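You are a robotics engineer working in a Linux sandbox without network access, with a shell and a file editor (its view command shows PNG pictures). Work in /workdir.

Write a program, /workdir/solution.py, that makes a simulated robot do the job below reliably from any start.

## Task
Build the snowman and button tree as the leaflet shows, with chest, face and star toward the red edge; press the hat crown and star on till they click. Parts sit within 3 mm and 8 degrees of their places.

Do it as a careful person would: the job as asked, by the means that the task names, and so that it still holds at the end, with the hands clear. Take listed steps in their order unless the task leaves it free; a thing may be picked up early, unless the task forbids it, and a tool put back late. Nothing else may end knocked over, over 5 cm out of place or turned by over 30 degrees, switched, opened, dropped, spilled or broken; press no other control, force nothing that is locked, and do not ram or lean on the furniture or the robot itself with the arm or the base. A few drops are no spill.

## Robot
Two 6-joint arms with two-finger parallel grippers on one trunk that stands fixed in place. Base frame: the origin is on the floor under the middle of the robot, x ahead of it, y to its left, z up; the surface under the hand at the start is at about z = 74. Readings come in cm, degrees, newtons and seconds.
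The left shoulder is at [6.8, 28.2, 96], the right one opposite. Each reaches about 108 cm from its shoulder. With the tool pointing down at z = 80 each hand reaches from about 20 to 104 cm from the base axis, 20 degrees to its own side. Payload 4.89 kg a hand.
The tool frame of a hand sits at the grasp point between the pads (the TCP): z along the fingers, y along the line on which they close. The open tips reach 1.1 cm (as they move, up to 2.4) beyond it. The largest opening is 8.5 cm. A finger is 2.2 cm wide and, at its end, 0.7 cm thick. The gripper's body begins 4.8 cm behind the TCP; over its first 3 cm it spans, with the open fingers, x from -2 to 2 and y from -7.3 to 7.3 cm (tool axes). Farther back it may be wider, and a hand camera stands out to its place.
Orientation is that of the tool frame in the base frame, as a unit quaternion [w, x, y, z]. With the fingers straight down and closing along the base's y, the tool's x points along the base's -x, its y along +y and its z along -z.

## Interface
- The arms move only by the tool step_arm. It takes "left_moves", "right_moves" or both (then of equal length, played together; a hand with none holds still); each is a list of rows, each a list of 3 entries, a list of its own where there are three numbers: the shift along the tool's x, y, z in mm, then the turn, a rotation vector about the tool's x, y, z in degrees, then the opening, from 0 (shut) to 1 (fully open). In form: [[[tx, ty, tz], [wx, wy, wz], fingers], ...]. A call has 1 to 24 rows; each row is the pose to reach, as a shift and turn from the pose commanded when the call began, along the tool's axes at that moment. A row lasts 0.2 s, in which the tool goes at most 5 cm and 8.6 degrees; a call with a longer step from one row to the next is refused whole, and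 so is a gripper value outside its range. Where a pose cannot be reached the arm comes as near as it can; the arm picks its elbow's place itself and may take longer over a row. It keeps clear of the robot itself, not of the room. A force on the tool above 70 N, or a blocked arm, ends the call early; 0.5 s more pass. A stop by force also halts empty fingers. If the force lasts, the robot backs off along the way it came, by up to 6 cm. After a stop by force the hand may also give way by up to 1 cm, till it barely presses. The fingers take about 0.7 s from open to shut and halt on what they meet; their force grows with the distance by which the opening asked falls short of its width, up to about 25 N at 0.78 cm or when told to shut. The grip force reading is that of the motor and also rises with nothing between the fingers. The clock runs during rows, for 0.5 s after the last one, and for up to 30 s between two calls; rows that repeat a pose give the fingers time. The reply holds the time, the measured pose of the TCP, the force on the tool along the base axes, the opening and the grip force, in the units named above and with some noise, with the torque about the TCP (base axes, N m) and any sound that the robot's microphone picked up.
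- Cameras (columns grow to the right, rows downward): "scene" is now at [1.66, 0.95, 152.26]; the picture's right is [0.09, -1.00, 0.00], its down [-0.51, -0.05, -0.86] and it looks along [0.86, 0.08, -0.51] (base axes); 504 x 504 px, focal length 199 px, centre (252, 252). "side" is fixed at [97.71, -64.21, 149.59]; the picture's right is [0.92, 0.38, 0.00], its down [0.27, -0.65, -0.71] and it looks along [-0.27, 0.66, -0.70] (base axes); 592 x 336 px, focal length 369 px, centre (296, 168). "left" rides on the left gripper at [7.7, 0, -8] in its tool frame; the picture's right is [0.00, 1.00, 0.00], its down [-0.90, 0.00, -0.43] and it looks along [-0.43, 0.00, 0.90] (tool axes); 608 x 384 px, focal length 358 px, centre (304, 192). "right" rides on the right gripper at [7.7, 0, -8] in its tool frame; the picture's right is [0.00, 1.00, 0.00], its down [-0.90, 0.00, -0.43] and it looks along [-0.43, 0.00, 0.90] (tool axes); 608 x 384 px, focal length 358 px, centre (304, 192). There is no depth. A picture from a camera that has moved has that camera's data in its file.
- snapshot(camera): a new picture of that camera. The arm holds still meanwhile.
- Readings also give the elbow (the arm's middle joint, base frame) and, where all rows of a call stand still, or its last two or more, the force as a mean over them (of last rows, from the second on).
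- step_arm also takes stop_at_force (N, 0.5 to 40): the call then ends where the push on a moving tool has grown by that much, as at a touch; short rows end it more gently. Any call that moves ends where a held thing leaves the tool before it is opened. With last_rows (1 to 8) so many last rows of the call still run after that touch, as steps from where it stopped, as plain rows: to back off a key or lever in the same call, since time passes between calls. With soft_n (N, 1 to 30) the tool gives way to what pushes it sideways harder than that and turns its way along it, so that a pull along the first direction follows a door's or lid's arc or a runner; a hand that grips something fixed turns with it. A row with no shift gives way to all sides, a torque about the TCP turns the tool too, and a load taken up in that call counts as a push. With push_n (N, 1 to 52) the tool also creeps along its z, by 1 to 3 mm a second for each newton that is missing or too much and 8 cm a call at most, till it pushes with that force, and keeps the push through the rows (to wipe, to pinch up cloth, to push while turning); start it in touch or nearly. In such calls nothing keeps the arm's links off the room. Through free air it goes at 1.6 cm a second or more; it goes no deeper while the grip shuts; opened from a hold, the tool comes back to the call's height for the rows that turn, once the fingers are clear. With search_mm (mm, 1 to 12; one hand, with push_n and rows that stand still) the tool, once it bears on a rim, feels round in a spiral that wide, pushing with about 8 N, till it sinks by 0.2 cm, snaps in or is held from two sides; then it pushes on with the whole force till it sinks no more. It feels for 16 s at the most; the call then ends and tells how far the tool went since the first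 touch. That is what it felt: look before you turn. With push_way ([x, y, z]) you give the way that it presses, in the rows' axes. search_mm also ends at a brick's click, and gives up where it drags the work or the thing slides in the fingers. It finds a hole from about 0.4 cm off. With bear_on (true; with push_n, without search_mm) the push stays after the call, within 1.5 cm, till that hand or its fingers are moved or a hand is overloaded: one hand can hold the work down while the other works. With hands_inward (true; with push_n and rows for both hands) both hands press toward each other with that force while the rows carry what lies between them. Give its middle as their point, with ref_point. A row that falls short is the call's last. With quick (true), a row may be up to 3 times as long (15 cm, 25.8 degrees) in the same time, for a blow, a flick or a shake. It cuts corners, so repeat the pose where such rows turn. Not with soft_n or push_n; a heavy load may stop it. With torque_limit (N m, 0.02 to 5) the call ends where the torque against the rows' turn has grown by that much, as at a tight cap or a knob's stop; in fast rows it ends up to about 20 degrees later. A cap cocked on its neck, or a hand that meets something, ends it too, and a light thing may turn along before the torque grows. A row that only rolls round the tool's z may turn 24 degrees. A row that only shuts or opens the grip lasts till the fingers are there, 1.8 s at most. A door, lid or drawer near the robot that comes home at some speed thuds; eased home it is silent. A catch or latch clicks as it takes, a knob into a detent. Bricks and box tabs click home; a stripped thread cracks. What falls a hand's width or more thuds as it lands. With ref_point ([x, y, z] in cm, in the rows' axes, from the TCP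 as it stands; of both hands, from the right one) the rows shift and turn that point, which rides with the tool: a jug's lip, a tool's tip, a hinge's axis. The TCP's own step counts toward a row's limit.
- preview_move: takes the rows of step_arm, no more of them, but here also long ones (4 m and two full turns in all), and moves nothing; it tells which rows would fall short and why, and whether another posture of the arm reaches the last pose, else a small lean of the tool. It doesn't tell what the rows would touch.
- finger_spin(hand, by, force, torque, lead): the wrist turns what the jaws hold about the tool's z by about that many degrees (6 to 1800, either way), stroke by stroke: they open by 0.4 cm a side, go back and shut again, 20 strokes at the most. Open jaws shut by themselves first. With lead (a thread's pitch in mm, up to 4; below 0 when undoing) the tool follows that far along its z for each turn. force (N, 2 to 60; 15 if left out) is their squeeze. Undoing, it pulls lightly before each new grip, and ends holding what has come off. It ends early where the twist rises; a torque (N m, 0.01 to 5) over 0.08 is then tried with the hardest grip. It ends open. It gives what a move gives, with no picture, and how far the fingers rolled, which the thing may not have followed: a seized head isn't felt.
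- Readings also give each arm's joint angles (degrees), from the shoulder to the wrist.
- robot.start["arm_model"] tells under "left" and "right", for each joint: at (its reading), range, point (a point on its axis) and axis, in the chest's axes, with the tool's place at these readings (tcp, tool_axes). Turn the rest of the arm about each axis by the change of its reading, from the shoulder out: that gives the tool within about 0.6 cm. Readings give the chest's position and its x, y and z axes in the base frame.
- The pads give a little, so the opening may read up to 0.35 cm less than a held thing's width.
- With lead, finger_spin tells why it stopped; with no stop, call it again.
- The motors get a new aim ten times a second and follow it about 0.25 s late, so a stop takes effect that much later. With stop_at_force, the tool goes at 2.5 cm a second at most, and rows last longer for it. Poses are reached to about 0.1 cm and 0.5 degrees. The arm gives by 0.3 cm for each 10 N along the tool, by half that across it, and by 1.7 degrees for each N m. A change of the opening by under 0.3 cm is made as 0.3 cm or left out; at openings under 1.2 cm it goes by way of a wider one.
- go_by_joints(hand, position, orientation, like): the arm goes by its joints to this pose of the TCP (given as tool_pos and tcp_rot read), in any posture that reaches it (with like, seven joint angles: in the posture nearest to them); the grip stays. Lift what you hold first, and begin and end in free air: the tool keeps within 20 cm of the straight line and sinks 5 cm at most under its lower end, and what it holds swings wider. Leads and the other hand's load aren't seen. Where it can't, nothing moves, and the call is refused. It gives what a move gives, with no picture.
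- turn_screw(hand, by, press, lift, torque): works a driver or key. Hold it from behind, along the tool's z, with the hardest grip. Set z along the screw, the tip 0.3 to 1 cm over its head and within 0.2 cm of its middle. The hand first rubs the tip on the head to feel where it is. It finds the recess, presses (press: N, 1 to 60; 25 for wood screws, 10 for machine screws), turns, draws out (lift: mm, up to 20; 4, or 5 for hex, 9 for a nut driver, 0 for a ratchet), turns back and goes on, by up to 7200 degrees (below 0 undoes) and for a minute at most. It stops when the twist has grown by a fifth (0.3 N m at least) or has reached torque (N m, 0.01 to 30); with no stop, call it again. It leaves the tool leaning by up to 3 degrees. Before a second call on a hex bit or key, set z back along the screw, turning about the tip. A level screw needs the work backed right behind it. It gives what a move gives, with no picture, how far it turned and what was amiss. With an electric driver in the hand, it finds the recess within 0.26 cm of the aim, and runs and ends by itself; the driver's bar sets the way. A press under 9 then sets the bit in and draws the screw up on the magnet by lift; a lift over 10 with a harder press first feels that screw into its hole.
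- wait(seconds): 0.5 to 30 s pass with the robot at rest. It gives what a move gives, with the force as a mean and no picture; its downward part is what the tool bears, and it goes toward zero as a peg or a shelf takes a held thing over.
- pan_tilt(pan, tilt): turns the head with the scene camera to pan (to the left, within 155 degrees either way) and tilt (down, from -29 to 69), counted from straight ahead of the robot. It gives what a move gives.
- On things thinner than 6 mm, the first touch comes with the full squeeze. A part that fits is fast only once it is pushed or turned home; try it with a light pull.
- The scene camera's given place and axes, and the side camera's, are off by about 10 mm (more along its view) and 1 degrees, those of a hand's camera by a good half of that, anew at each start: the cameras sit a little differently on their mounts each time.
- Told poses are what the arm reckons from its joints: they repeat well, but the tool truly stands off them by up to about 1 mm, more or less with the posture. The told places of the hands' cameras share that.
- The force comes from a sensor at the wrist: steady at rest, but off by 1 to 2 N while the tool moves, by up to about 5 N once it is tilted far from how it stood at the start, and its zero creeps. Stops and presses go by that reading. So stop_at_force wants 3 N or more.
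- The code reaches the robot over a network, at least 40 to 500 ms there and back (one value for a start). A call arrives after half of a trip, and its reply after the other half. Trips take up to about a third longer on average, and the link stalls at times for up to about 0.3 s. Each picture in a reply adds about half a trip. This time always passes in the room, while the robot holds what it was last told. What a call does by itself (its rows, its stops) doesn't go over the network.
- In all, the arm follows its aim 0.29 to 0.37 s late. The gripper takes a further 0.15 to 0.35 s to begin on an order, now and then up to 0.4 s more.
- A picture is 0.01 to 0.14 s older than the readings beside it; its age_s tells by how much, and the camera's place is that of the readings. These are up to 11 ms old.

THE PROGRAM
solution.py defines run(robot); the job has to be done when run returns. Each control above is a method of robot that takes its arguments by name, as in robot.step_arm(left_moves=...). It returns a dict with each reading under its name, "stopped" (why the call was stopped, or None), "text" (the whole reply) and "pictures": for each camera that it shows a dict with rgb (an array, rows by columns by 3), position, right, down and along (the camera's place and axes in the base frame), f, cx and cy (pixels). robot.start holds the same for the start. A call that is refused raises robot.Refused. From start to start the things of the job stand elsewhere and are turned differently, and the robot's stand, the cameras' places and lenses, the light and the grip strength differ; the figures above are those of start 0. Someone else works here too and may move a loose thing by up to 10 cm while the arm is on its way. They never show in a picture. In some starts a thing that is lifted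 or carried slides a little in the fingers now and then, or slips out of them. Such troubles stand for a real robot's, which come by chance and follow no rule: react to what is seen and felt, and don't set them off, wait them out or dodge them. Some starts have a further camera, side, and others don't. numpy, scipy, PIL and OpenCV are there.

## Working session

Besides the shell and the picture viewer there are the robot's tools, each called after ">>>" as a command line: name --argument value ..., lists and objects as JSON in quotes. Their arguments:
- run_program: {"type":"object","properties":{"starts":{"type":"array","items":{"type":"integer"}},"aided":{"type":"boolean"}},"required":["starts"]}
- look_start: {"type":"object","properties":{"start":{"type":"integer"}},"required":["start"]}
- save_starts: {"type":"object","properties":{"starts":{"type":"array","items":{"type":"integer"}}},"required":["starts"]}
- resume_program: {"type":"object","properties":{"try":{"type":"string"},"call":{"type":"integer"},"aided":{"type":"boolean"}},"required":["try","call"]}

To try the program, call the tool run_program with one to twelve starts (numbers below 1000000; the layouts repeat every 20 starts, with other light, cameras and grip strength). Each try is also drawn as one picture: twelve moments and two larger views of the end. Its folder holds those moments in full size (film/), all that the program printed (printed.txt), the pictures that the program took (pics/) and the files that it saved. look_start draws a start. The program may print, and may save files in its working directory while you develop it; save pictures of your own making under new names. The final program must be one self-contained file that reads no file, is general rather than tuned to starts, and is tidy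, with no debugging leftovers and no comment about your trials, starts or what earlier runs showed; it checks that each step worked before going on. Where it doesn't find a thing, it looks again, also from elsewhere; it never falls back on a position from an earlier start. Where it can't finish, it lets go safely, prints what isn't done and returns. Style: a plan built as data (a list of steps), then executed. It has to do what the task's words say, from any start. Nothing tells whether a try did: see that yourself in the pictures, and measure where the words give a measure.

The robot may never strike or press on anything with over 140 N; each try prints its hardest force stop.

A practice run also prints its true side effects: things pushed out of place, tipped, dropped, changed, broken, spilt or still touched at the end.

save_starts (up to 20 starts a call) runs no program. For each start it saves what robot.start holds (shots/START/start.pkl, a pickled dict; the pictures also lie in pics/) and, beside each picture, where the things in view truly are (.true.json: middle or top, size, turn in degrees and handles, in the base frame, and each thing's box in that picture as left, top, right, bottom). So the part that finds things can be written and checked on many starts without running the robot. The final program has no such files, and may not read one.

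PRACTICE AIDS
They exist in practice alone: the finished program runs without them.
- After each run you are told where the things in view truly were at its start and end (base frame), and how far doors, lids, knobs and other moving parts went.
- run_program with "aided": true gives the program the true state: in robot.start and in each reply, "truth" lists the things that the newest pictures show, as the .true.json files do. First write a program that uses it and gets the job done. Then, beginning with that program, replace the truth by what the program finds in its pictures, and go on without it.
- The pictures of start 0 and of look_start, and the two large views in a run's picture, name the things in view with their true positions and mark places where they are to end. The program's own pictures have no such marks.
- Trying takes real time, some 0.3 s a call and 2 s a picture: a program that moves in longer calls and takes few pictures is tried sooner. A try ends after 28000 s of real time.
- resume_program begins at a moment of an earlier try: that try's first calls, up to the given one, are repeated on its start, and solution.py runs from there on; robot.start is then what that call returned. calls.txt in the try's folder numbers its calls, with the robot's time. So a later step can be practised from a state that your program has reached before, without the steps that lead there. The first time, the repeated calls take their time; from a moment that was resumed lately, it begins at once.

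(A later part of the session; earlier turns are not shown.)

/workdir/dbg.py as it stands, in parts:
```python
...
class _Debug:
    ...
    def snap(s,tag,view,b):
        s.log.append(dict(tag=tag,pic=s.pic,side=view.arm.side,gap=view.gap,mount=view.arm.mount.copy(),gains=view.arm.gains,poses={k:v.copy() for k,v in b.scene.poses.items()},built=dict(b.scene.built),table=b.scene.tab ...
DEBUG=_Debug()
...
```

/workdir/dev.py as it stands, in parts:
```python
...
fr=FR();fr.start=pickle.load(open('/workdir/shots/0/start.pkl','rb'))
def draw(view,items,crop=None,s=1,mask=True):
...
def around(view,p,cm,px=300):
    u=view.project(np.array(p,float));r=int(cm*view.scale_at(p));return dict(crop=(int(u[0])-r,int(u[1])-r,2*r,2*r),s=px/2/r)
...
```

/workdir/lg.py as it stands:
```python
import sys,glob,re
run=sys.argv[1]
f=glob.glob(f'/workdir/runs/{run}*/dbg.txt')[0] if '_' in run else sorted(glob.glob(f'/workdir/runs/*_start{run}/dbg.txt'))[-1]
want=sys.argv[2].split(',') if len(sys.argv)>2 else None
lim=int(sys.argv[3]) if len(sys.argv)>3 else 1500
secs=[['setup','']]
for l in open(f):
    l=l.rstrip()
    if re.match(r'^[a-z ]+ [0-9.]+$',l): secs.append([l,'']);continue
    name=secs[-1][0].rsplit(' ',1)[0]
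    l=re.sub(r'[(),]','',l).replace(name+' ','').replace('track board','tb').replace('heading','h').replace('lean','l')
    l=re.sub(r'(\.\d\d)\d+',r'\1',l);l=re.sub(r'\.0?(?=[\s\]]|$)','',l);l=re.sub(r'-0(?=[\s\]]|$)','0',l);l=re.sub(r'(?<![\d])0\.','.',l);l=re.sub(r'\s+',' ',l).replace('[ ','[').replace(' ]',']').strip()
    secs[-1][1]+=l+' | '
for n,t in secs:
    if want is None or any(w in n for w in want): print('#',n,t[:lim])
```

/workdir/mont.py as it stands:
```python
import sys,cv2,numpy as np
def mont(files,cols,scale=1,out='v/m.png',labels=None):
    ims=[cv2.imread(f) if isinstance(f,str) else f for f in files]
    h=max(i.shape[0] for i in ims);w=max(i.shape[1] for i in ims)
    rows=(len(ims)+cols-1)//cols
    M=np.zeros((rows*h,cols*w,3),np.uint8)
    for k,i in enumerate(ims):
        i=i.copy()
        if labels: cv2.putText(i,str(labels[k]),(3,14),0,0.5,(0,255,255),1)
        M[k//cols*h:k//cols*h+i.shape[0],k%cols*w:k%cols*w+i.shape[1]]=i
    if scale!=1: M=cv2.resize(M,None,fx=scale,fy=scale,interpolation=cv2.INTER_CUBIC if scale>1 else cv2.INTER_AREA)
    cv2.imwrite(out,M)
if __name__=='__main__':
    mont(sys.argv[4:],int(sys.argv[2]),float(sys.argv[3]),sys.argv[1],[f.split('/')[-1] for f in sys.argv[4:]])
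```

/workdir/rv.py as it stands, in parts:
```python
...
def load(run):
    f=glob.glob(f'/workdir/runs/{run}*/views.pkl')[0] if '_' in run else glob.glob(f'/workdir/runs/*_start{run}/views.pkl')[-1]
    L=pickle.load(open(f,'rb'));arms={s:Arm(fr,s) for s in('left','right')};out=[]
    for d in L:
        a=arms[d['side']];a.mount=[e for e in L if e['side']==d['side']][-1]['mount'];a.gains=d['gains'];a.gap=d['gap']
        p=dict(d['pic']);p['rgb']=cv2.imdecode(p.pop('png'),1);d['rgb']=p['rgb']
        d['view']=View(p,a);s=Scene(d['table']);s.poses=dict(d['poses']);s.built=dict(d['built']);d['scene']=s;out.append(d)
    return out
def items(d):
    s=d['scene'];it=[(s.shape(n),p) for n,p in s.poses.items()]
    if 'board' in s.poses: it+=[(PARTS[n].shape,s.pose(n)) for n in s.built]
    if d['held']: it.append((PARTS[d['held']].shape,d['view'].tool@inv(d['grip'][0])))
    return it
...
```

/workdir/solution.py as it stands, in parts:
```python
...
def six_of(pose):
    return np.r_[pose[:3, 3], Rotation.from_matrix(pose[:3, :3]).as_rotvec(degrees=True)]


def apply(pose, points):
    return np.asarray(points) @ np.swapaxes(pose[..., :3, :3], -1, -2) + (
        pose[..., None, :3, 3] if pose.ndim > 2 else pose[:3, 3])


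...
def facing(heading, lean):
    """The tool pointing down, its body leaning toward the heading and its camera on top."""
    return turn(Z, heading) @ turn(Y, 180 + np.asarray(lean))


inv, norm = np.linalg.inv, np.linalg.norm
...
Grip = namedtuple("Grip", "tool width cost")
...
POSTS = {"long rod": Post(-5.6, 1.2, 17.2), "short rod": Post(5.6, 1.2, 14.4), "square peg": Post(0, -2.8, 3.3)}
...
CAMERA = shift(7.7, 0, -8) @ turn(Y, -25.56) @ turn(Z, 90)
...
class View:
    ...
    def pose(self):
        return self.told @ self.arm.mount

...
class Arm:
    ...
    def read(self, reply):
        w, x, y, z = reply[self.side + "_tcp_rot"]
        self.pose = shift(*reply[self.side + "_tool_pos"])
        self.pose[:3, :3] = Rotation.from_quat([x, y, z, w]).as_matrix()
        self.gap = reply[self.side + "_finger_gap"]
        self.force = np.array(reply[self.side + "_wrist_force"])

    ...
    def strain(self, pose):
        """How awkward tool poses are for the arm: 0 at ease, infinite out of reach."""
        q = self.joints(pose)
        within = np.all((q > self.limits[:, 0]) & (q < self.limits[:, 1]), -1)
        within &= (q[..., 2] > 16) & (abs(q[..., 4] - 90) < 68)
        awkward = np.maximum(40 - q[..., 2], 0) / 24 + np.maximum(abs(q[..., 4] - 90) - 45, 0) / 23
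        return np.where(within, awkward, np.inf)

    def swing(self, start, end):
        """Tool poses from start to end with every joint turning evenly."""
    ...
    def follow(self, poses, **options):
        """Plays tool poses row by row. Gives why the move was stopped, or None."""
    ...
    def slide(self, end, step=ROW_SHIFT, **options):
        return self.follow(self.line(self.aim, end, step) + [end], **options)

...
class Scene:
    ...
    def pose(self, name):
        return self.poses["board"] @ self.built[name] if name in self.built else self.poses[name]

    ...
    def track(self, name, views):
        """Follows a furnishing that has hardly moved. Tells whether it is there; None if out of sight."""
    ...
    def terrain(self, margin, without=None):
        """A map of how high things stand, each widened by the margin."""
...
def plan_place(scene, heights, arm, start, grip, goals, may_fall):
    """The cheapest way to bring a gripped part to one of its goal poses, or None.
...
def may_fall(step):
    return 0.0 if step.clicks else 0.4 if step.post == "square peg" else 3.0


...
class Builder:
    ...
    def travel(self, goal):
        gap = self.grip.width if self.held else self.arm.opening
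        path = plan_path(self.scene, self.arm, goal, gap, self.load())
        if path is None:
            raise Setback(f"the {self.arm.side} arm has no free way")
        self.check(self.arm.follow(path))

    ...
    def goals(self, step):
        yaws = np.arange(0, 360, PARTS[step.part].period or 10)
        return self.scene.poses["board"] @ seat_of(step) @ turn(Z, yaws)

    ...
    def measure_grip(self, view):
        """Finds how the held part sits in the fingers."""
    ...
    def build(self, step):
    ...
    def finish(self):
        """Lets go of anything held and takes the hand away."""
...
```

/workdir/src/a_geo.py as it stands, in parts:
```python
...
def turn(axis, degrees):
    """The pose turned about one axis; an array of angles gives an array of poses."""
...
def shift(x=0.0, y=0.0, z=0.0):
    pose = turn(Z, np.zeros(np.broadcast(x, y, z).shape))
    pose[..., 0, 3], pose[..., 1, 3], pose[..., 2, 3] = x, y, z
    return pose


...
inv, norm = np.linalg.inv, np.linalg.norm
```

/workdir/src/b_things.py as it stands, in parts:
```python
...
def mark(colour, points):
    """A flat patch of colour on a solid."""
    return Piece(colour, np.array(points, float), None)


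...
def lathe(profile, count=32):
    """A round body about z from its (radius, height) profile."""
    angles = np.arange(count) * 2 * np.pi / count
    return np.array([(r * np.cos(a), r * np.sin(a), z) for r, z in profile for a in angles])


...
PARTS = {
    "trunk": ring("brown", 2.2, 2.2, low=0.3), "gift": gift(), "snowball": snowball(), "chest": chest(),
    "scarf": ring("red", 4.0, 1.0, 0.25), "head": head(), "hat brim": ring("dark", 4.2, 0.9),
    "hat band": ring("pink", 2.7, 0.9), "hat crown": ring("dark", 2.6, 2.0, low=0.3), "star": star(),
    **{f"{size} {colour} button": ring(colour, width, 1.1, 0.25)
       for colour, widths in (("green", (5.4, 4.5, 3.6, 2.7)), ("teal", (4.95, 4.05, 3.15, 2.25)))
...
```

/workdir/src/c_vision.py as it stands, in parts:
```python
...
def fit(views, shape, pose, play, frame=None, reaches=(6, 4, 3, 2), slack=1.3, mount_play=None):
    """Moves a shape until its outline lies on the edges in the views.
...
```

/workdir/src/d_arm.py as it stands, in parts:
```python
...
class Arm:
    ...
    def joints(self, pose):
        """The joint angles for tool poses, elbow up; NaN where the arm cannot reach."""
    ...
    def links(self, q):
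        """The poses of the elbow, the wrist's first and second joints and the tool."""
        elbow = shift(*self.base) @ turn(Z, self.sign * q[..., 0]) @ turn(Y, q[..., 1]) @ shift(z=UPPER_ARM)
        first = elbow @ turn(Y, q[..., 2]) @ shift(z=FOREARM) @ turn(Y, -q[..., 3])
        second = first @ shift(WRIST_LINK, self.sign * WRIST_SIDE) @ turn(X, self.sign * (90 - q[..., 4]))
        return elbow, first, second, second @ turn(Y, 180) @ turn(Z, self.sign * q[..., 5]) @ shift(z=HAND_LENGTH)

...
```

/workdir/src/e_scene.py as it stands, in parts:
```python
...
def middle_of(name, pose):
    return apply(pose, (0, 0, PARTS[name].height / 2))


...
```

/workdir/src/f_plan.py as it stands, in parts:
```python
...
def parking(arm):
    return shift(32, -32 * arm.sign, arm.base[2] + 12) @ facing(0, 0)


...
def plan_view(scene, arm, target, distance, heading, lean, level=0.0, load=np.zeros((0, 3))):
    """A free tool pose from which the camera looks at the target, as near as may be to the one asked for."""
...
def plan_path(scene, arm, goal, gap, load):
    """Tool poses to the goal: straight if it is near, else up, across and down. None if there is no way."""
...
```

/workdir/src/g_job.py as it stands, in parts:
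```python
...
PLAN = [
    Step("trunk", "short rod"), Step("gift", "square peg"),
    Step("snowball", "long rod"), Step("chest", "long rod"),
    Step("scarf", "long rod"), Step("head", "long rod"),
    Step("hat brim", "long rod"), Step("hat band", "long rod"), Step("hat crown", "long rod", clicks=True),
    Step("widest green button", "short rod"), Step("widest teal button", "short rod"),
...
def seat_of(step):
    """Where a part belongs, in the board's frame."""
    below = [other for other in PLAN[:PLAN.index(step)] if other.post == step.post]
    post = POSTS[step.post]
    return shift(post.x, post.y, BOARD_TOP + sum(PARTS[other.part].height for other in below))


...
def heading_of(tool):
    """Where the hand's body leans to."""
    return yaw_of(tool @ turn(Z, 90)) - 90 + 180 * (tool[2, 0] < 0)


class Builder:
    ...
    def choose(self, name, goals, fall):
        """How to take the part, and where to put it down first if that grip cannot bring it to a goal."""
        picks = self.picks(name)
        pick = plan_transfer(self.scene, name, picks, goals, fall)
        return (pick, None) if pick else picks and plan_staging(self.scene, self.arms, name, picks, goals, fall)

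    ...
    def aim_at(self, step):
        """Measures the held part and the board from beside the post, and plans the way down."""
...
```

View /workdir/v/a.png

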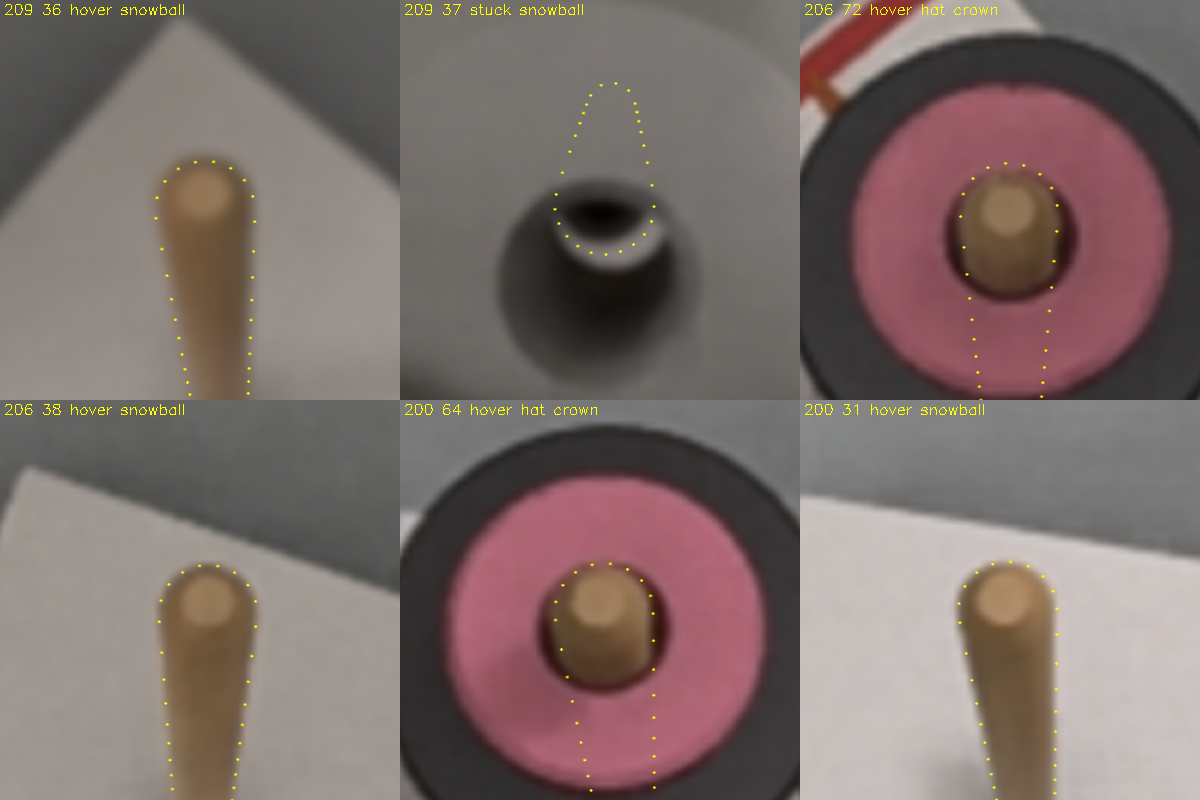

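```bash
cd /workdir; cat > t17.py <<'EOF'
from rv import *
for r in ('209','206'):
    L=load(r)
    for k,d in enumerate(L):
        if d['tag'].startswith('stuck'):
            n=d['held'];st=[s for s in PLAN if s.part==n][0];v=d['view'];s=d['scene']
            P=v.tool@inv(d['grip'][0]);seat=s.poses['board']@seat_of(st);H=turn(Z,heading_of(v.tool))
            off=(inv(H)@np.r_[P[:3,3]-seat[:3,3],0])[:3];up=inv(H)[:3,:3]@P[:3,2]
            f=fit([v],PARTS[n].shape,P,[.3,.3,.03,0,0,0],shift(*middle_of(n,P))@H,(10,6,4,3),2)
            print(r,k,n,'off',off,'tilt',np.degrees(up[:2]),'refit',inv(H)[:3,:3]@(f.pose-P)[:3,3],round(f.support,2))
L=load('209');d=L[36];v=d['view'];P=v.tool@inv(d['grip'][0]);ims=[]
holes=[mark('white',lathe([(r,z)])) for r,z in((.5,4.4),(.68,4.4),(1.56,4.4))]+[mark('white',lathe([(.5,0)]))]
ims.append(draw(v,[(PARTS['snowball'].shape+holes,P)],mask=False,**around(v,middle_of('snowball',P),3.3,600)))
L=load('206');d=L[73];d['view']=L[72]['view'];v=d['view'];P=v.tool@inv(d['grip'][0])
v.rgb=v.rgb**.5;ims.append(draw(v,[(PARTS['hat crown'].shape,P)],mask=False,**around(v,middle_of('hat crown',P),2,600)))
mont(ims,2,1,'v/a.png')
EOF
python t17.py
```

```text
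209 37 snowball off [ 0.02  0.02 14.72] tilt [-0.09  0.06] refit [-0.01  0.    0.02] 0.79
209 39 snowball off [ 0.05  0.08 14.86] tilt [0.05 0.11] refit [-0.    0.    0.02] 0.8
209 44 snowball off [-0.    0.05 14.71] tilt [ 0.1 -0.1] refit [-0.    0.    0.02] 0.81
209 46 snowball off [ 0.01  0.02 14.74] tilt [ 0.18 -0.07] refit [-0.    0.    0.01] 0.77
209 51 snowball off [-0.1   0.04 14.69] tilt [0.4  0.04] refit [ 0.16 -0.    0.02] 0.69
209 53 snowball off [ 0.08  0.05 14.69] tilt [-0.49 -0.03] refit [-0.    0.01  0.02] 0.75
206 27 gift off [-0.01 -0.03  0.96] tilt [-0.05  0.05] refit [-0.   -0.01  0.01] 0.83
206 29 gift off [-0.1  -0.08  1.02] tilt [0.3 0.3] refit [-0.   -0.02  0.01] 0.81
206 73 hat crown off [0.05 0.08 0.84] tilt [0.2  0.19] refit [ 0.08 -0.04  0.  ] 0.75
206 75 hat crown off [-0.03  0.03  0.97] tilt [ 0.41 -0.05] refit [ 0.09 -0.02  0.  ] 0.78
206 80 hat crown off [-0.08  0.04  0.91] tilt [ 0.12 -0.03] refit [ 0.1  -0.02  0.  ] 0.69
206 82 hat crown off [-0.   -0.    0.74] tilt [0.01 0.04] refit [0.03 0.   0.01] 0.72
206 88 hat crown off [-0.08  0.    0.89] tilt [0.04 0.02] refit [ 0.07  0.01 -0.  ] 0.75
206 90 hat crown off [-0.05  0.05  0.59] tilt [0.29 0.4 ] refit [0.1  0.08 0.  ] 0.6
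206 96 hat crown off [-0.07  0.01  0.74] tilt [0.15 0.1 ] refit [ 0.15 -0.02  0.  ] 0.66
206 144 star off [-0.05 -0.08  1.34] tilt [0.12 0.1 ] refit [ 0.15 -0.   -0.03] 0.85
206 147 star off [-0.02 -0.02  1.29] tilt [-0.12 -0.09] refit [ 0.13 -0.05 -0.  ] 0.84
```

View /workdir/v/a.png

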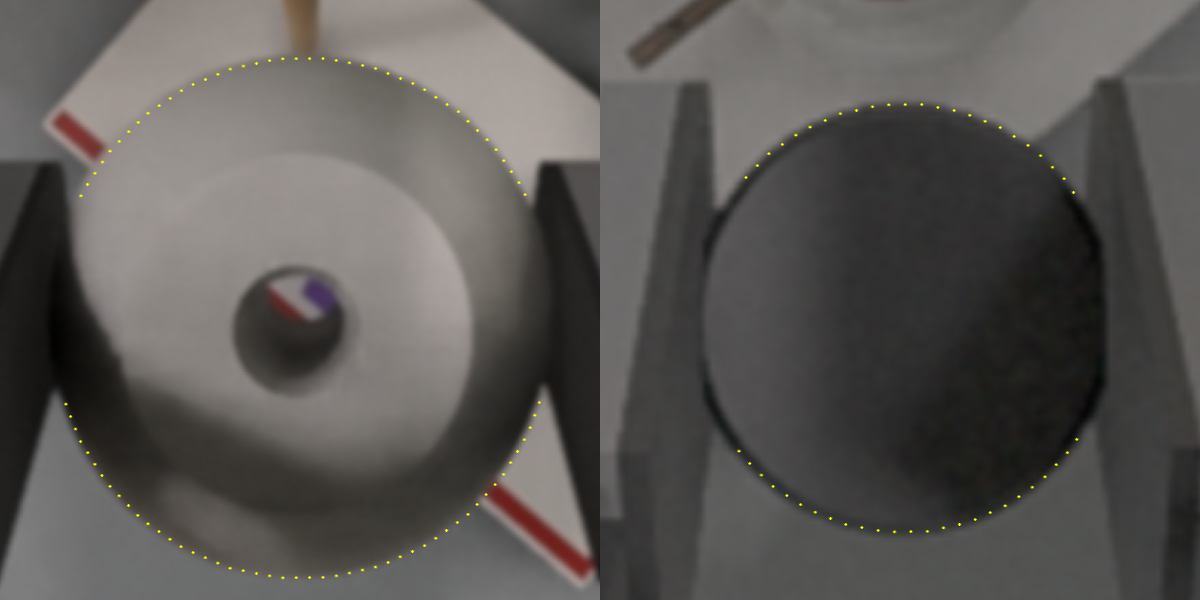

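```bash
cd /workdir; cat > mkexp.py <<'EOF'
# usage: mkexp.py RUN VIEWINDEX [script]  -> solution.py that restores the state saved at that view
from rv import *
import base64
L=load(sys.argv[1]);k=int(sys.argv[2]);d=L[k]
st={q:d[q] for q in('poses','built','table','held','grip','side')}
st['mounts']={e['side']:e['view'].arm.mount for e in L};st['gains']={e['side']:e['gains'] for e in L}
src=''.join(open(f).read() for f in sorted(glob.glob('src/*.py')))
src+=f'''
import pickle,base64
def restore(robot):
    st=pickle.loads(base64.b64decode({base64.b64encode(pickle.dumps(st))!r}))
    b=Builder(robot);s=b.scene;s.poses,s.built,s.table=st['poses'],st['built'],st['table'];s.left_bound=s.poses['blue tray'][1,3]+36
    for a in b.arms:
        a.mount=st['mounts'][a.side];a.gains=st['gains'][a.side];a.opening=a.gap
        if a.side==st['side']: b.arm=a
    if st['held']: b.held,b.grip=st['held'],Grip(*st['grip']);b.arm.opening=0
    return b
'''
src+=open(sys.argv[3]).read() if len(sys.argv)>3 else '''
def run(robot):
    b=restore(robot)
    try:
        for step in [s for s in PLAN if s.part not in b.scene.built][:%s]:
            print(step.part,DEBUG.t);b.build(step)
    except Setback as e: print('Stopped',e)
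    b.finish()
'''%(__import__('os').environ.get('N','18'))
open('solution.py','w').write(src+open('dbg.py').read());print('resume at call',d['call'],d['tag'])
EOF
cat > x1.py <<'EOF'
def run(robot):
    b=restore(robot);arm=b.arm;scene=b.scene;step=[s for s in PLAN if s.part==b.held][0]
    for k in range(2):
        v=b.snap('again');print('   again',six_of(inv(arm.pose)@v.tool));b.measure_grip(v);scene.track('board',[v])
    place=plan_place(scene,scene.terrain(0),arm,arm.aim,b.grip,b.goals(step),may_fall(step))
    depth=scene.table+POSTS[step.post].top-place.part[2,3]-place.short;H=turn(Z,heading_of(place.tool))[:3,:3]
    def err(): 
        P=arm.pose@inv(b.grip.tool);Q=arm.aim@inv(b.grip.tool);return H.T@(P-Q)[:3,3],six_of(inv(Q)@P)[3:]
    b.travel(shift(z=depth+1.4)@place.tool);print('   arrived',*err())
    arm.follow([arm.aim]*3);print('   settled',*err())
    arm.slide(shift(z=depth+.15)@place.tool,.5);arm.follow([arm.aim]*3);print('   above',*err());b.snap('above')
    other=[a for a in b.arms if a is not arm][0];held=b.held;b.arm=other;b.held=None
    tip=apply(scene.poses['board'],POSTS[step.post])
    for h in (-35,-125):
        tool=facing(h,-45);eye=tool@CAMERA;tool[:3,3]=tip+[0,0,1]-20*eye[:3,2]-eye[:3,3]
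        print('   strain',other.strain(tool))
        if np.isfinite(other.strain(tool)):
            other.follow(other.swing(other.aim,shift(*apply(turn(Z,h),(8,0,4)))@tool));other.slide(tool);other.follow([tool]*3);b.snap('side')
    b.arm=arm;b.held=held
    f0=np.array(robot.wait(seconds=.5)[arm.side+'_wrist_force'])
    for e in np.arange(0,1.01,.125):
        arm.slide(shift(z=depth-e)@place.tool);f=np.array(robot.wait(seconds=.5)[arm.side+'_wrist_force'])
        print('   entry',e,H.T@(f-f0),*err())
        if norm(f-f0)>12: break
EOF
python mkexp.py 206 72 x1.py; grep -n "^2[01][0-9]" runs/010_start206/calls.txt | sed -n 5,14p | cut -c1-120
```

```text
resume at call 210 hover hat crown
204:204 375.6 s step_arm
205:205 375.7 s snapshot
206:206 378.1 s step_arm
207:207 380.0 s step_arm
208:208 380.1 s snapshot
209:209 383.7 s step_arm
210:210 383.7 s snapshot
211:211 385.4 s step_arm
212:212 387.3 s step_arm
213:213 387.4 s snapshot
```

>>> resume_program --try "runs/010_start206" --call 210

```text
start 206: the program ran to its end; ended at 411 s after 30 calls; force stops 0; side effects: snow crown is still touched; picture: runs/011_start206/film.png
truly, at the start (base frame, cm): snow board middle [59.5, 3.4, 82.6], turned 63.0 degrees; large snowball middle [59.5, 29.8, 76.7], turned -90.0 degrees; snowman chest middle [68.7, 29.8, 76.3], turned -90.0 degrees; scarf ring middle [50.3, 38.3, 75.0], turned -90.0 degrees; snowman head middle [49.7, 21.3, 76.0], turned -90.0 degrees; hat brim middle [59.5, 21.3, 74.9], turned -90.0 degrees; hat band middle [69.8, 39.6, 74.9], turned 40.0 degrees; tree trunk middle [59.2, -16.3, 75.6], turned -92.0 degrees; widest green tree button middle [59.0, -24.8, 75.0], turned -92.0 degrees; widest teal tree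 button middle [50.0, -16.0, 75.0], turned -92.0 degrees; large green tree button middle [76.2, -16.7, 74.5], turned -81.0 degrees; large teal tree button middle [49.5, -33.0, 75.0], turned -92.0 degrees; medium green tree button middle [68.1, -25.1, 75.0], turned -92.0 degrees; medium teal tree button middle [58.7, -33.3, 75.0], turned -92.0 degrees; small green tree button middle [49.8, -24.5, 75.0], turned -92.0 degrees; small teal tree button middle [72.4, 19.4, 75.0], turned -161.0 degrees
truly, at the end (base frame, cm): snow board middle [59.1, 3.3, 82.6], turned 65.0 degrees; large snowball middle [55.7, -1.3, 78.2], turned -115.0 degrees; snowman chest middle [55.7, -1.3, 82.2], turned 66.0 degrees; scarf ring middle [55.7, -1.2, 84.6], turned -128.0 degrees; snowman head middle [56.3, -1.5, 86.6], turned 64.0 degrees; hat brim middle [55.7, -1.3, 88.5], turned -116.0 degrees; hat band middle [55.7, -1.3, 89.4], turned -25.0 degrees; tree trunk middle [60.4, 8.8, 77.1], turned -78.0 degrees; widest green tree button middle [59.0, -24.8, 75.0], turned -92.0 degrees; widest teal tree button middle [50.0, -16.0, 75.0], turned -92.0 degrees; large green tree button middle [76.2, -16.7, 74.5], turned -81.0 degrees; large teal tree button middle [49.5, -33.0, 75.0], turned -92.0 degrees; medium green tree button middle [68.1, -25.1, 75.0], turned -92.0 degrees; medium teal tree button middle [58.7, -33.3, 75.0], turned -92.0 degrees; small green tree button middle [49.8, -24.5, 75.0], turned -92.0 degrees; small teal tree button middle [72.4, 19.4, 75.0], turned -161.0 degrees
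```

```bash
cd /workdir; cat runs/011_start206/dbg.txt | cut -c1-200; cat > t18.py <<'EOF'
from rv import *
L=load('011_');L2=[d for d in L if d['tag']=='side'];ims=[]
h=[d for d in L if d['tag']=='above'][0];P=h['view'].tool@inv(h['grip'][0])
for d in L2:
    B=d['scene'].poses['board'];tip=apply(B,POSTS['long rod'])
    ims.append(draw(d['view'],[([BOARD[2]],B),(PARTS['hat crown'].shape,P)],mask=False,**around(d['view'],tip,3,600)))
mont(ims,2,1,'v/a.png')
EOF
python t18.py
```

```text
   again [ 0.04  0.04 -0.01  0.05  0.06 -0.09]
   in hand hat crown ((1.0), 49, ([-0.01, -0.05,  0.03, -0.  , -0.  , -0.  ])) ((1.0), 49, ([-0.02, -0.06,  0.19,  0.  , -0.09, -0.  ]))
   track board 0.97 183 [ 0.02 -0.02 -0.12]
   again [ 0.03  0.04 -0.01  0.07  0.06 -0.1 ]
   in hand hat crown ((1.0), 49, ([-0.  , -0.01,  0.03, -0.  , -0.  , -0.  ])) ((1.0), 49, ([-0.01, -0.01,  0.17,  0.  ,  0.1 ,  0.  ]))
   track board 0.98 183 [-0.    0.   -0.01]
   arrived [ 0.05  0.   -0.03] [0.21 0.13 0.14]
   settled [ 0.04 -0.01 -0.05] [0.21 0.13 0.14]
   above [ 0.06 -0.01  0.01] [0.21 0.13 0.14]
   strain 0.0
   strain inf
   entry 0.0 [-0.73  0.56  0.2 ] [ 0.04 -0.03 -0.07] [0.21 0.13 0.14]
   entry 0.125 [-0.36  0.17  0.  ] [ 0.07 -0.01 -0.02] [0.21 0.13 0.14]
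   entry 0.25 [-0.1   0.27 -0.1 ] [ 0.06 -0.   -0.01] [0.21 0.13 0.14]
   entry 0.375 [ 0.23 -0.22  0.1 ] [ 0.07 -0.01  0.03] [0.21 0.13 0.14]
   entry 0.5 [ 0.56 -0.7   1.1 ] [ 0.08 -0.02 -0.01] [0.21 0.13 0.14]
   entry 0.625 [ 0.19 -0.53  0.  ] [ 0.1  -0.01  0.01] [0.21 0.13 0.14]
   entry 0.75 [ 0.51 -0.57  0.  ] [ 0.1  -0.03  0.03] [0.21 0.13 0.14]
   entry 0.875 [ 0.7  -0.87  0.  ] [ 0.09 -0.03 -0.01] [0.21 0.13 0.14]
   entry 1.0 [ 0.18 -0.08  0.6 ] [ 0.1  -0.02  0.  ] [0.21 0.13 0.14]
```

View /workdir/v/a.png

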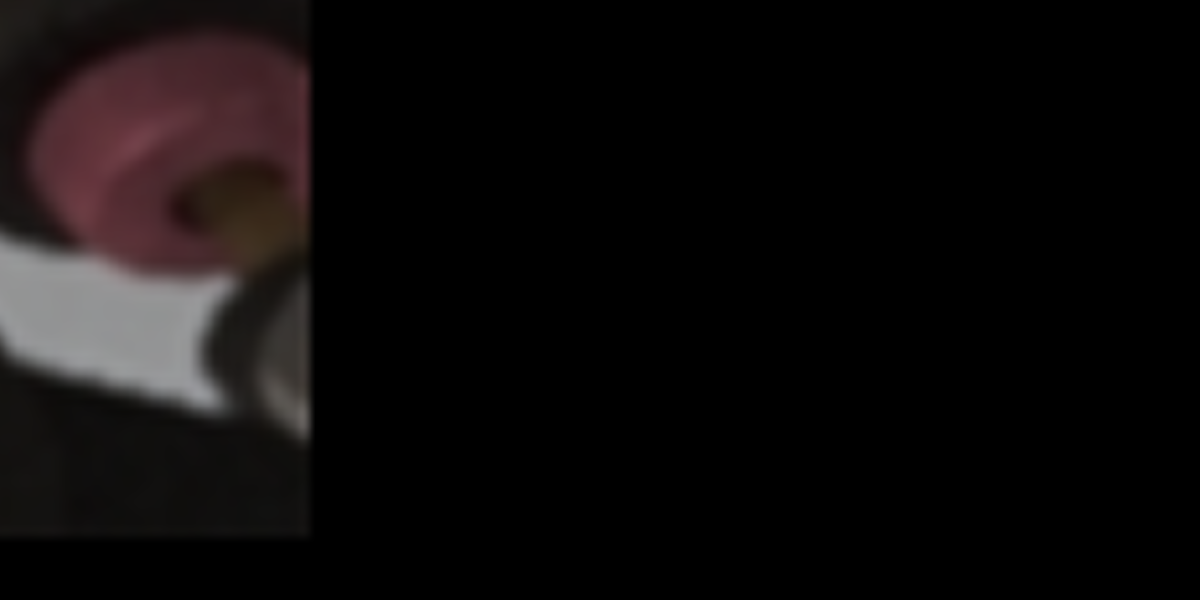

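```bash
cd /workdir; grep -v step_arm runs/011_start206/calls.txt | tail -3; ls runs/011_start206/film; cat > t18.py <<'EOF'
from rv import *
L=load('011_')
ims=[draw(d['view'],items(d)) for d in L[2:]]
for d in L: print(d['tag'],d['view'].tool[:3,3],heading_of(d['view'].tool),np.degrees(np.arcsin(d['view'].tool[2,0])))
f=sorted(glob.glob('runs/011_start206/film/*'))
ims+=[cv2.resize(cv2.imread(x)[150:350,130:380],None,fx=1.9,fy=1.9) for x in (f[7],f[10])]
mont(ims,2,1,'v/a.png')
EOF
python t18.py
```

```text
233 406.7 s wait
235 408.9 s wait
237 411.0 s wait
00_0s.png
01_18s.png
02_42s.png
03_62s.png
04_98s.png
05_123s.png
06_157s.png
07_189s.png
08_240s.png
09_287s.png
10_362s.png
11_411s.png
again [53.25  3.54 96.99] -244.87097948335088 33.08393602426085
again [53.25  3.55 96.99] -244.85759395420004 33.07719783763195
above [55.33 -0.88 94.25] -244.89685675445614 32.80284473790228
side [ 32.   -32.01 107.94] 0.27075243734300614 0.13022237039639142
```

View /workdir/v/a.png

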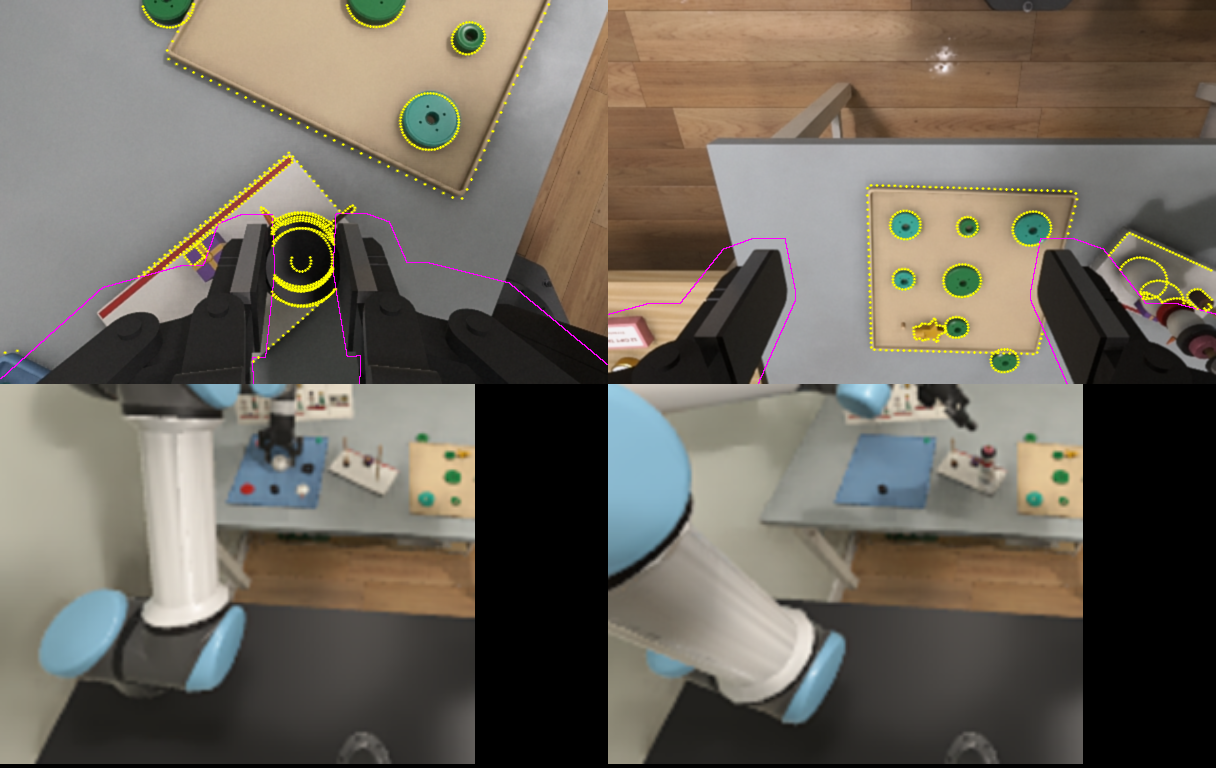

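```bash
cd /workdir; sed -i 's/a.opening=a.gap/a.opening=min(a.gap,8.5)/' mkexp.py; cat > x1.py <<'EOF'
def run(robot):
    b=restore(robot);arm=b.arm;scene=b.scene;step=[s for s in PLAN if s.part==b.held][0]
    def err(): 
        P=arm.pose@inv(b.grip.tool);Q=arm.aim@inv(b.grip.tool);return H.T@(P-Q)[:3,3]
    for speed,thr in ((.5,5),(.15,5),(.5,8),(.5,12),(.08,4),(0,0)):
        place=b.aim_at(step)
        depth=scene.table+POSTS[step.post].top-place.part[2,3]-place.short;H=turn(Z,heading_of(place.tool))[:3,:3]
        b.travel(shift(z=depth+1.4)@place.tool);arm.slide(shift(z=depth+.15)@place.tool,.5)
        f0=np.array(robot.wait(seconds=.5)[arm.side+'_wrist_force']);print('   above',err())
        if speed:
            st=arm.slide(shift(z=depth-1.2)@place.tool,speed,stop_at_force=thr)
            print('   TRY',speed,thr,st and st[:20],'entry',round(depth-arm.pose[2,3]+place.tool[2,3],2),H.T@(arm.force-f0))
        else:
          for e in np.arange(0,1.3,.125):
            arm.slide(shift(z=depth-e)@place.tool);f=np.array(robot.wait(seconds=.5)[arm.side+'_wrist_force'])
            print('   entry',e,H.T@(f-f0),err())
            if norm(f-f0)>12: break
          b.snap('in')
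        arm.slide(shift(z=depth+1.4)@place.tool)
EOF
python mkexp.py 209 36 x1.py
```

```text
resume at call 93 hover snowball
```

>>> resume_program --try "runs/010_start209" --call 93

```text
start 209: the program ran to its end; ended at 248 s after 64 calls; force stops 0; side effects: snow belly is still touched; picture: runs/012_start209/film.png
truly, at the start (base frame, cm): snow board middle [62.3, -1.5, 82.6], turned 8.0 degrees; large snowball middle [65.0, 28.0, 76.7], turned -89.0 degrees; snowman chest middle [74.7, 26.2, 76.3], turned 9.0 degrees; scarf ring middle [55.6, 36.3, 75.0], turned -89.0 degrees; snowman head middle [55.3, 19.3, 76.0], turned -89.0 degrees; hat brim middle [65.1, 19.5, 74.9], turned -89.0 degrees; hat band middle [77.4, 34.1, 74.9], turned 96.0 degrees; tree trunk middle [63.5, -24.4, 75.6], turned -92.0 degrees; widest green tree button middle [63.3, -32.9, 75.0], turned -92.0 degrees; widest teal tree button middle [54.3, -24.1, 75.0], turned -92.0 degrees; large green tree button middle [72.7, -24.6, 75.0], turned -92.0 degrees; large teal tree button middle [53.9, -41.1, 75.0], turned -92.0 degrees; medium green tree button middle [81.6, -22.1, 74.5], turned 178.0 degrees; medium teal tree button middle [63.1, -41.4, 75.0], turned -92.0 degrees; small green tree button middle [54.1, -32.6, 75.0], turned -92.0 degrees; small teal tree button middle [74.3, 19.6, 75.0], turned -89.0 degrees
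truly, at the end (base frame, cm): snow board middle [62.5, -1.5, 82.6], turned 8.0 degrees; large snowball middle [56.9, -1.1, 94.8], turned -92.0 degrees; snowman chest middle [74.7, 26.2, 76.3], turned 9.0 degrees; scarf ring middle [55.6, 36.3, 75.0], turned -89.0 degrees; snowman head middle [55.3, 19.3, 76.0], turned -89.0 degrees; hat brim middle [65.1, 19.5, 74.9], turned -89.0 degrees; hat band middle [77.4, 34.1, 74.9], turned 96.0 degrees; tree trunk middle [67.9, 0.5, 77.1], turned -46.0 degrees; widest green tree button middle [63.3, -32.9, 75.0], turned -92.0 degrees; widest teal tree button middle [54.3, -24.1, 75.0], turned -92.0 degrees; large green tree button middle [72.7, -24.6, 75.0], turned -92.0 degrees; large teal tree button middle [53.9, -41.1, 75.0], turned -92.0 degrees; medium green tree button middle [81.6, -22.1, 74.5], turned 178.0 degrees; medium teal tree button middle [63.1, -41.4, 75.0], turned -92.0 degrees; small green tree button middle [54.1, -32.6, 75.0], turned -92.0 degrees; small teal tree button middle [74.3, 19.6, 75.0], turned -89.0 degrees
```

```bash
cd /workdir; python lg.py 012_ setup 4000
```

```text
# setup in hand snowball .84 90 [-.03 -.03 .03 0 0 0] .84 90 [-.03 -.03 .06 0 -.18 0] | tb 1 113 [-.01 -.02 .25] | above [.02 .01 -.02] | TRY .5 5 None entry 1.23 [-2.68 -2.1 2.1] | in hand snowball .8 90 [0 0 .01 0 0 0] .79 90 [-.01 0 .03 0 1.03 0] | tb 1 108 [.02 -.04 -.06] | above [0 -.02 .02] | TRY .15 5 stopped in row 7 le entry .54 [-.65 -.17 -.8] | in hand snowball .84 90 [0 0 .01 0 0 0] .84 90 [0 0 .02 0 -.66 0] | tb 1 110 [.02 .01 .02] | above [.06 .04 0] | TRY .5 8 stopped in row 4 le entry .5 [-1.2 -1.06 -.4] | in hand snowball .82 90 [0 0 .01 0 0 0] .83 90 [0 0 .02 0 1.3 0] | tb 1 102 [-.01 -.01 .14] | above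 [-.04 -.01 -.05] | TRY .5 12 None entry 1.19 [-2.5 -1.4 .9] | in hand snowball .83 90 [0 0 0 0 0 0] .84 89 [0 0 0 0 -.65 0] | tb 1 103 [.03 .02 -.13] | above [-.01 .01 -.02] | TRY .08 4 stopped in row 12 l entry .52 [-1.12 .21 0] | in hand snowball .84 90 [0 0 .01 0 0 0] .84 89 [0 0 .01 0 -.59 0] | tb 1 109 [-.03 .04 -.23] | above [.07 .07 .01] | entry 0 [-.05 .36 .1] [.04 .08 -.05] | entry .12 [-.29 -.12 0] [.05 .08 0] | entry .25 [-.01 -.14 -.2] [.02 .06 -.01] | entry .37 [-.15 -1.34 .4] [.05 .04 .04] | entry .5 [-.02 -1.63 .8] [.03 .02 .1] | entry .62 [-2.77 -2.6 4.5] [.02 .01 .19] | entry .75 [-2.18 -1.01 0] [.01 -.04 .24] | entry .87 [-2.08 -1.58 .3] [.02 -.01 .09] | entry 1 [-2.57 -1.48 1] [.01 -.01 .07] | entry 1.12 [-1.54 -.83 .3] [.02 0 .08] | entry 1.25 [-2.07 -1.44 1.6] [0 0 .08] | 
```

```bash
cd /workdir; cat > t19.py <<'EOF'
from rv import *
L=load('012_');ims=[]
for d in (L[0],L[-1]):
    v=d['view'];P=v.tool@inv(L[1]['grip'][0]);v.rgb=v.rgb**.7*1.3
    holes=[mark('dark',lathe([(r,z)])) for r,z in((.5,4.22),(.68,4.4),(1.56,4.4),(.5,0.18))]
    B=d['scene'].poses['board']
    ims.append(draw(v,[([h],P) for h in holes]+([([mark('dark',lathe([(.21,17.2)])+[-5.6,1.2,0])],B)] if d is L[-1] else []),mask=False,**around(v,middle_of('snowball',P),2.4,600)))
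mont(ims,2,1,'v/a.png')
EOF
python t19.py
```

```text
(no output)
```

View /workdir/v/a.png

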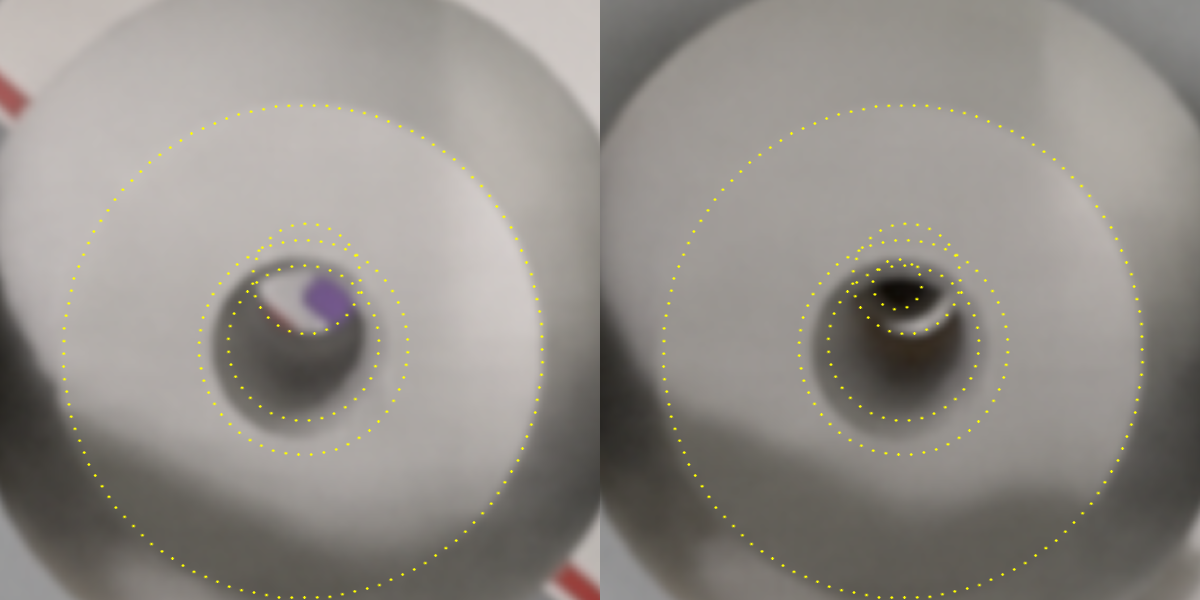

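```bash
cd /workdir; python lg.py 010_start209 scarf 700;  cat > t20.py <<'EOF'
from rv import *
L=load('010_start209');d=L[-1];print([x['tag'] for x in L[-3:]]);s=d['scene'];s.left_bound=s.poses['blue tray'][1,3]+36;print(s.left_bound,s.poses['leaflet'][:3,3])
a=d['view'].arm;a.aim=a.pose=d['view'].tool;print(a.joints(a.aim))
class RB: start=fr.start
B=Builder(RB);B.scene=s;B.arms[1]=a;B.arm=a;B.arms[0].aim=parking(B.arms[0])
step=PLAN[4];s.built.setdefault('chest',seat_of(PLAN[3]));pick,_=B.choose('scarf',B.goals(step),3);print(heading_of(pick.tool))
g=plan_view(s,a,middle_of('scarf',s.poses['scarf']),19,heading_of(pick.tool),33) if 'after' in d['tag'] else shift(z=2.2)@pick.tool
for p in plan_path(s,a,g,8.5,np.zeros((0,3)))[::2]:
    q=a.joints(p);print(q.round(),[l[:3,3].round() for l in a.links(q)])
EOF
python t20.py | sed 's/array//g'; ls runs/010_start209/film; python - <<'EOF'
import cv2,glob,sys
sys.path.insert(0,'/workdir')
from mont import mont
f=sorted(glob.glob('/workdir/runs/010_start209/film/*'))
mont([f[0],f[-2],f[-1]],3,1,'/workdir/v/a.png')
EOF
```

```text
# scarf 324.2 stopped: stopped in row 13 left hand: the arm was blocked forearm on something outside; the commanded pose is now the measured one [59.74 36.89 96.18] [.7 .5 -.1] 8.52 | scarf: the left arm stopped: stopped in row 13 left hand: the arm was blocked forearm on something outside; the commanded pose is now the measured one; trying again | stopped: stopped in row 6 left hand: the arm was blocked; the commanded pose is now the measured one [59.92 37.04 96.11] [1.1 .2 0] 8.52 | scarf: the left arm stopped: stopped in row 6 left hand: the arm was blocked; the commanded pose is now the measured one; trying again | stopped: stopped in row 7 left hand: the arm was blocked; the commanded pose is now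 the
['grip chest', 'hover chest', 'after chest']
63.9424645849769 [86.93 29.75 73.96]
[ 28.5   25.94  82.57 104.45  86.68  37.64]
40.0
[ 25.  26.  82. 102.  86.  35.] [([ 23.,  34., 134.]), ([ 57.,  19., 122.]), ([ 60.,   2., 121.]), ([57.,  2., 97.])]
[17. 26. 82. 96. 86. 30.] [([ 24.,  37., 134.]), ([ 59.,  26., 122.]), ([ 65.,  10., 120.]), ([60., 10., 96.])]
[ 9. 26. 82. 90. 85. 24.] [([ 24.,  39., 134.]), ([ 61.,  34., 122.]), ([ 69.,  19., 119.]), ([61., 18., 96.])]
[ 0. 26. 82. 84. 85. 19.] [([ 25.,  42., 134.]), ([ 62.,  42., 122.]), ([ 71.,  28., 118.]), ([62., 26., 96.])]
[-9. 26. 81. 78. 84. 13.] [([ 24.,  45., 134.]), ([ 61.,  51., 123.]), ([ 72.,  39., 118.]), ([61., 34., 97.])]
[-14.  26.  81.  75.  84.  10.] [([ 24.,  46., 134.]), ([ 61.,  55., 123.]), ([ 72.,  44., 117.]), ([60., 38., 97.])]
[-14.  30.  87.  84.  84.  10.] [([ 26.,  47., 133.]), ([ 61.,  55., 116.]), ([ 72.,  44., 110.]), ([60., 38., 90.])]
[-14.  34.  91.  93.  84.  10.] [([ 29.,  48., 131.]), ([ 61.,  55., 109.]), ([ 72.,  44., 103.]), ([60., 38., 83.])]
00_0s.png
01_18s.png
02_44s.png
03_63s.png
04_92s.png
05_117s.png
06_146s.png
07_182s.png
08_218s.png
09_258s.png
10_322s.png
11_363s.png
```

View /workdir/v/a.png

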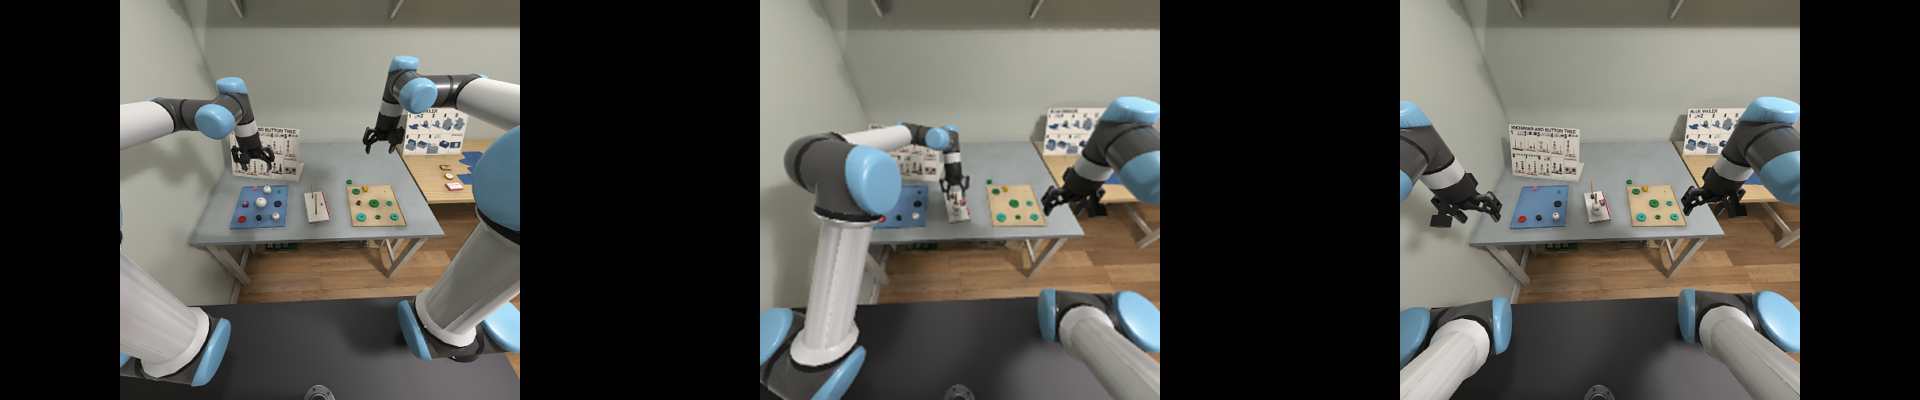

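```bash
cd /workdir; cat > solution.py <<'EOF'
def run(robot):
    print(robot.start['left_joint angles'],robot.start['left_elbow'],robot.start['left_tool_pos'])
    robot.pan_tilt(pan=40,tilt=25);robot.snapshot(camera='scene')
    robot.snapshot(camera='left')
    try: robot.snapshot(camera='side')
    except Exception as e: print(e)
EOF
python - <<'EOF'
import pickle,numpy as np
s=pickle.load(open('/workdir/shots/0/start.pkl','rb'));m=s['arm_model']['left'];print(np.round(m['point'],1),np.round(m['axis'],2))
EOF
```

```text
[[ 6.  42.   0. ]
 [ 6.8 28.2  0. ]
 [ 6.8 28.2  0. ]
 [20.  42.2 40.1]
 [58.4 44.5 32.5]
 [59.2 31.8 32.5]
 [69.2 32.4 22.5]] [[ 0.    0.   -1.  ]
 [-0.06  1.    0.  ]
 [ 0.    0.    0.  ]
 [-0.06  1.    0.  ]
 [ 0.06 -1.    0.  ]
 [ 1.    0.06  0.  ]
 [-0.    0.    1.  ]]
```

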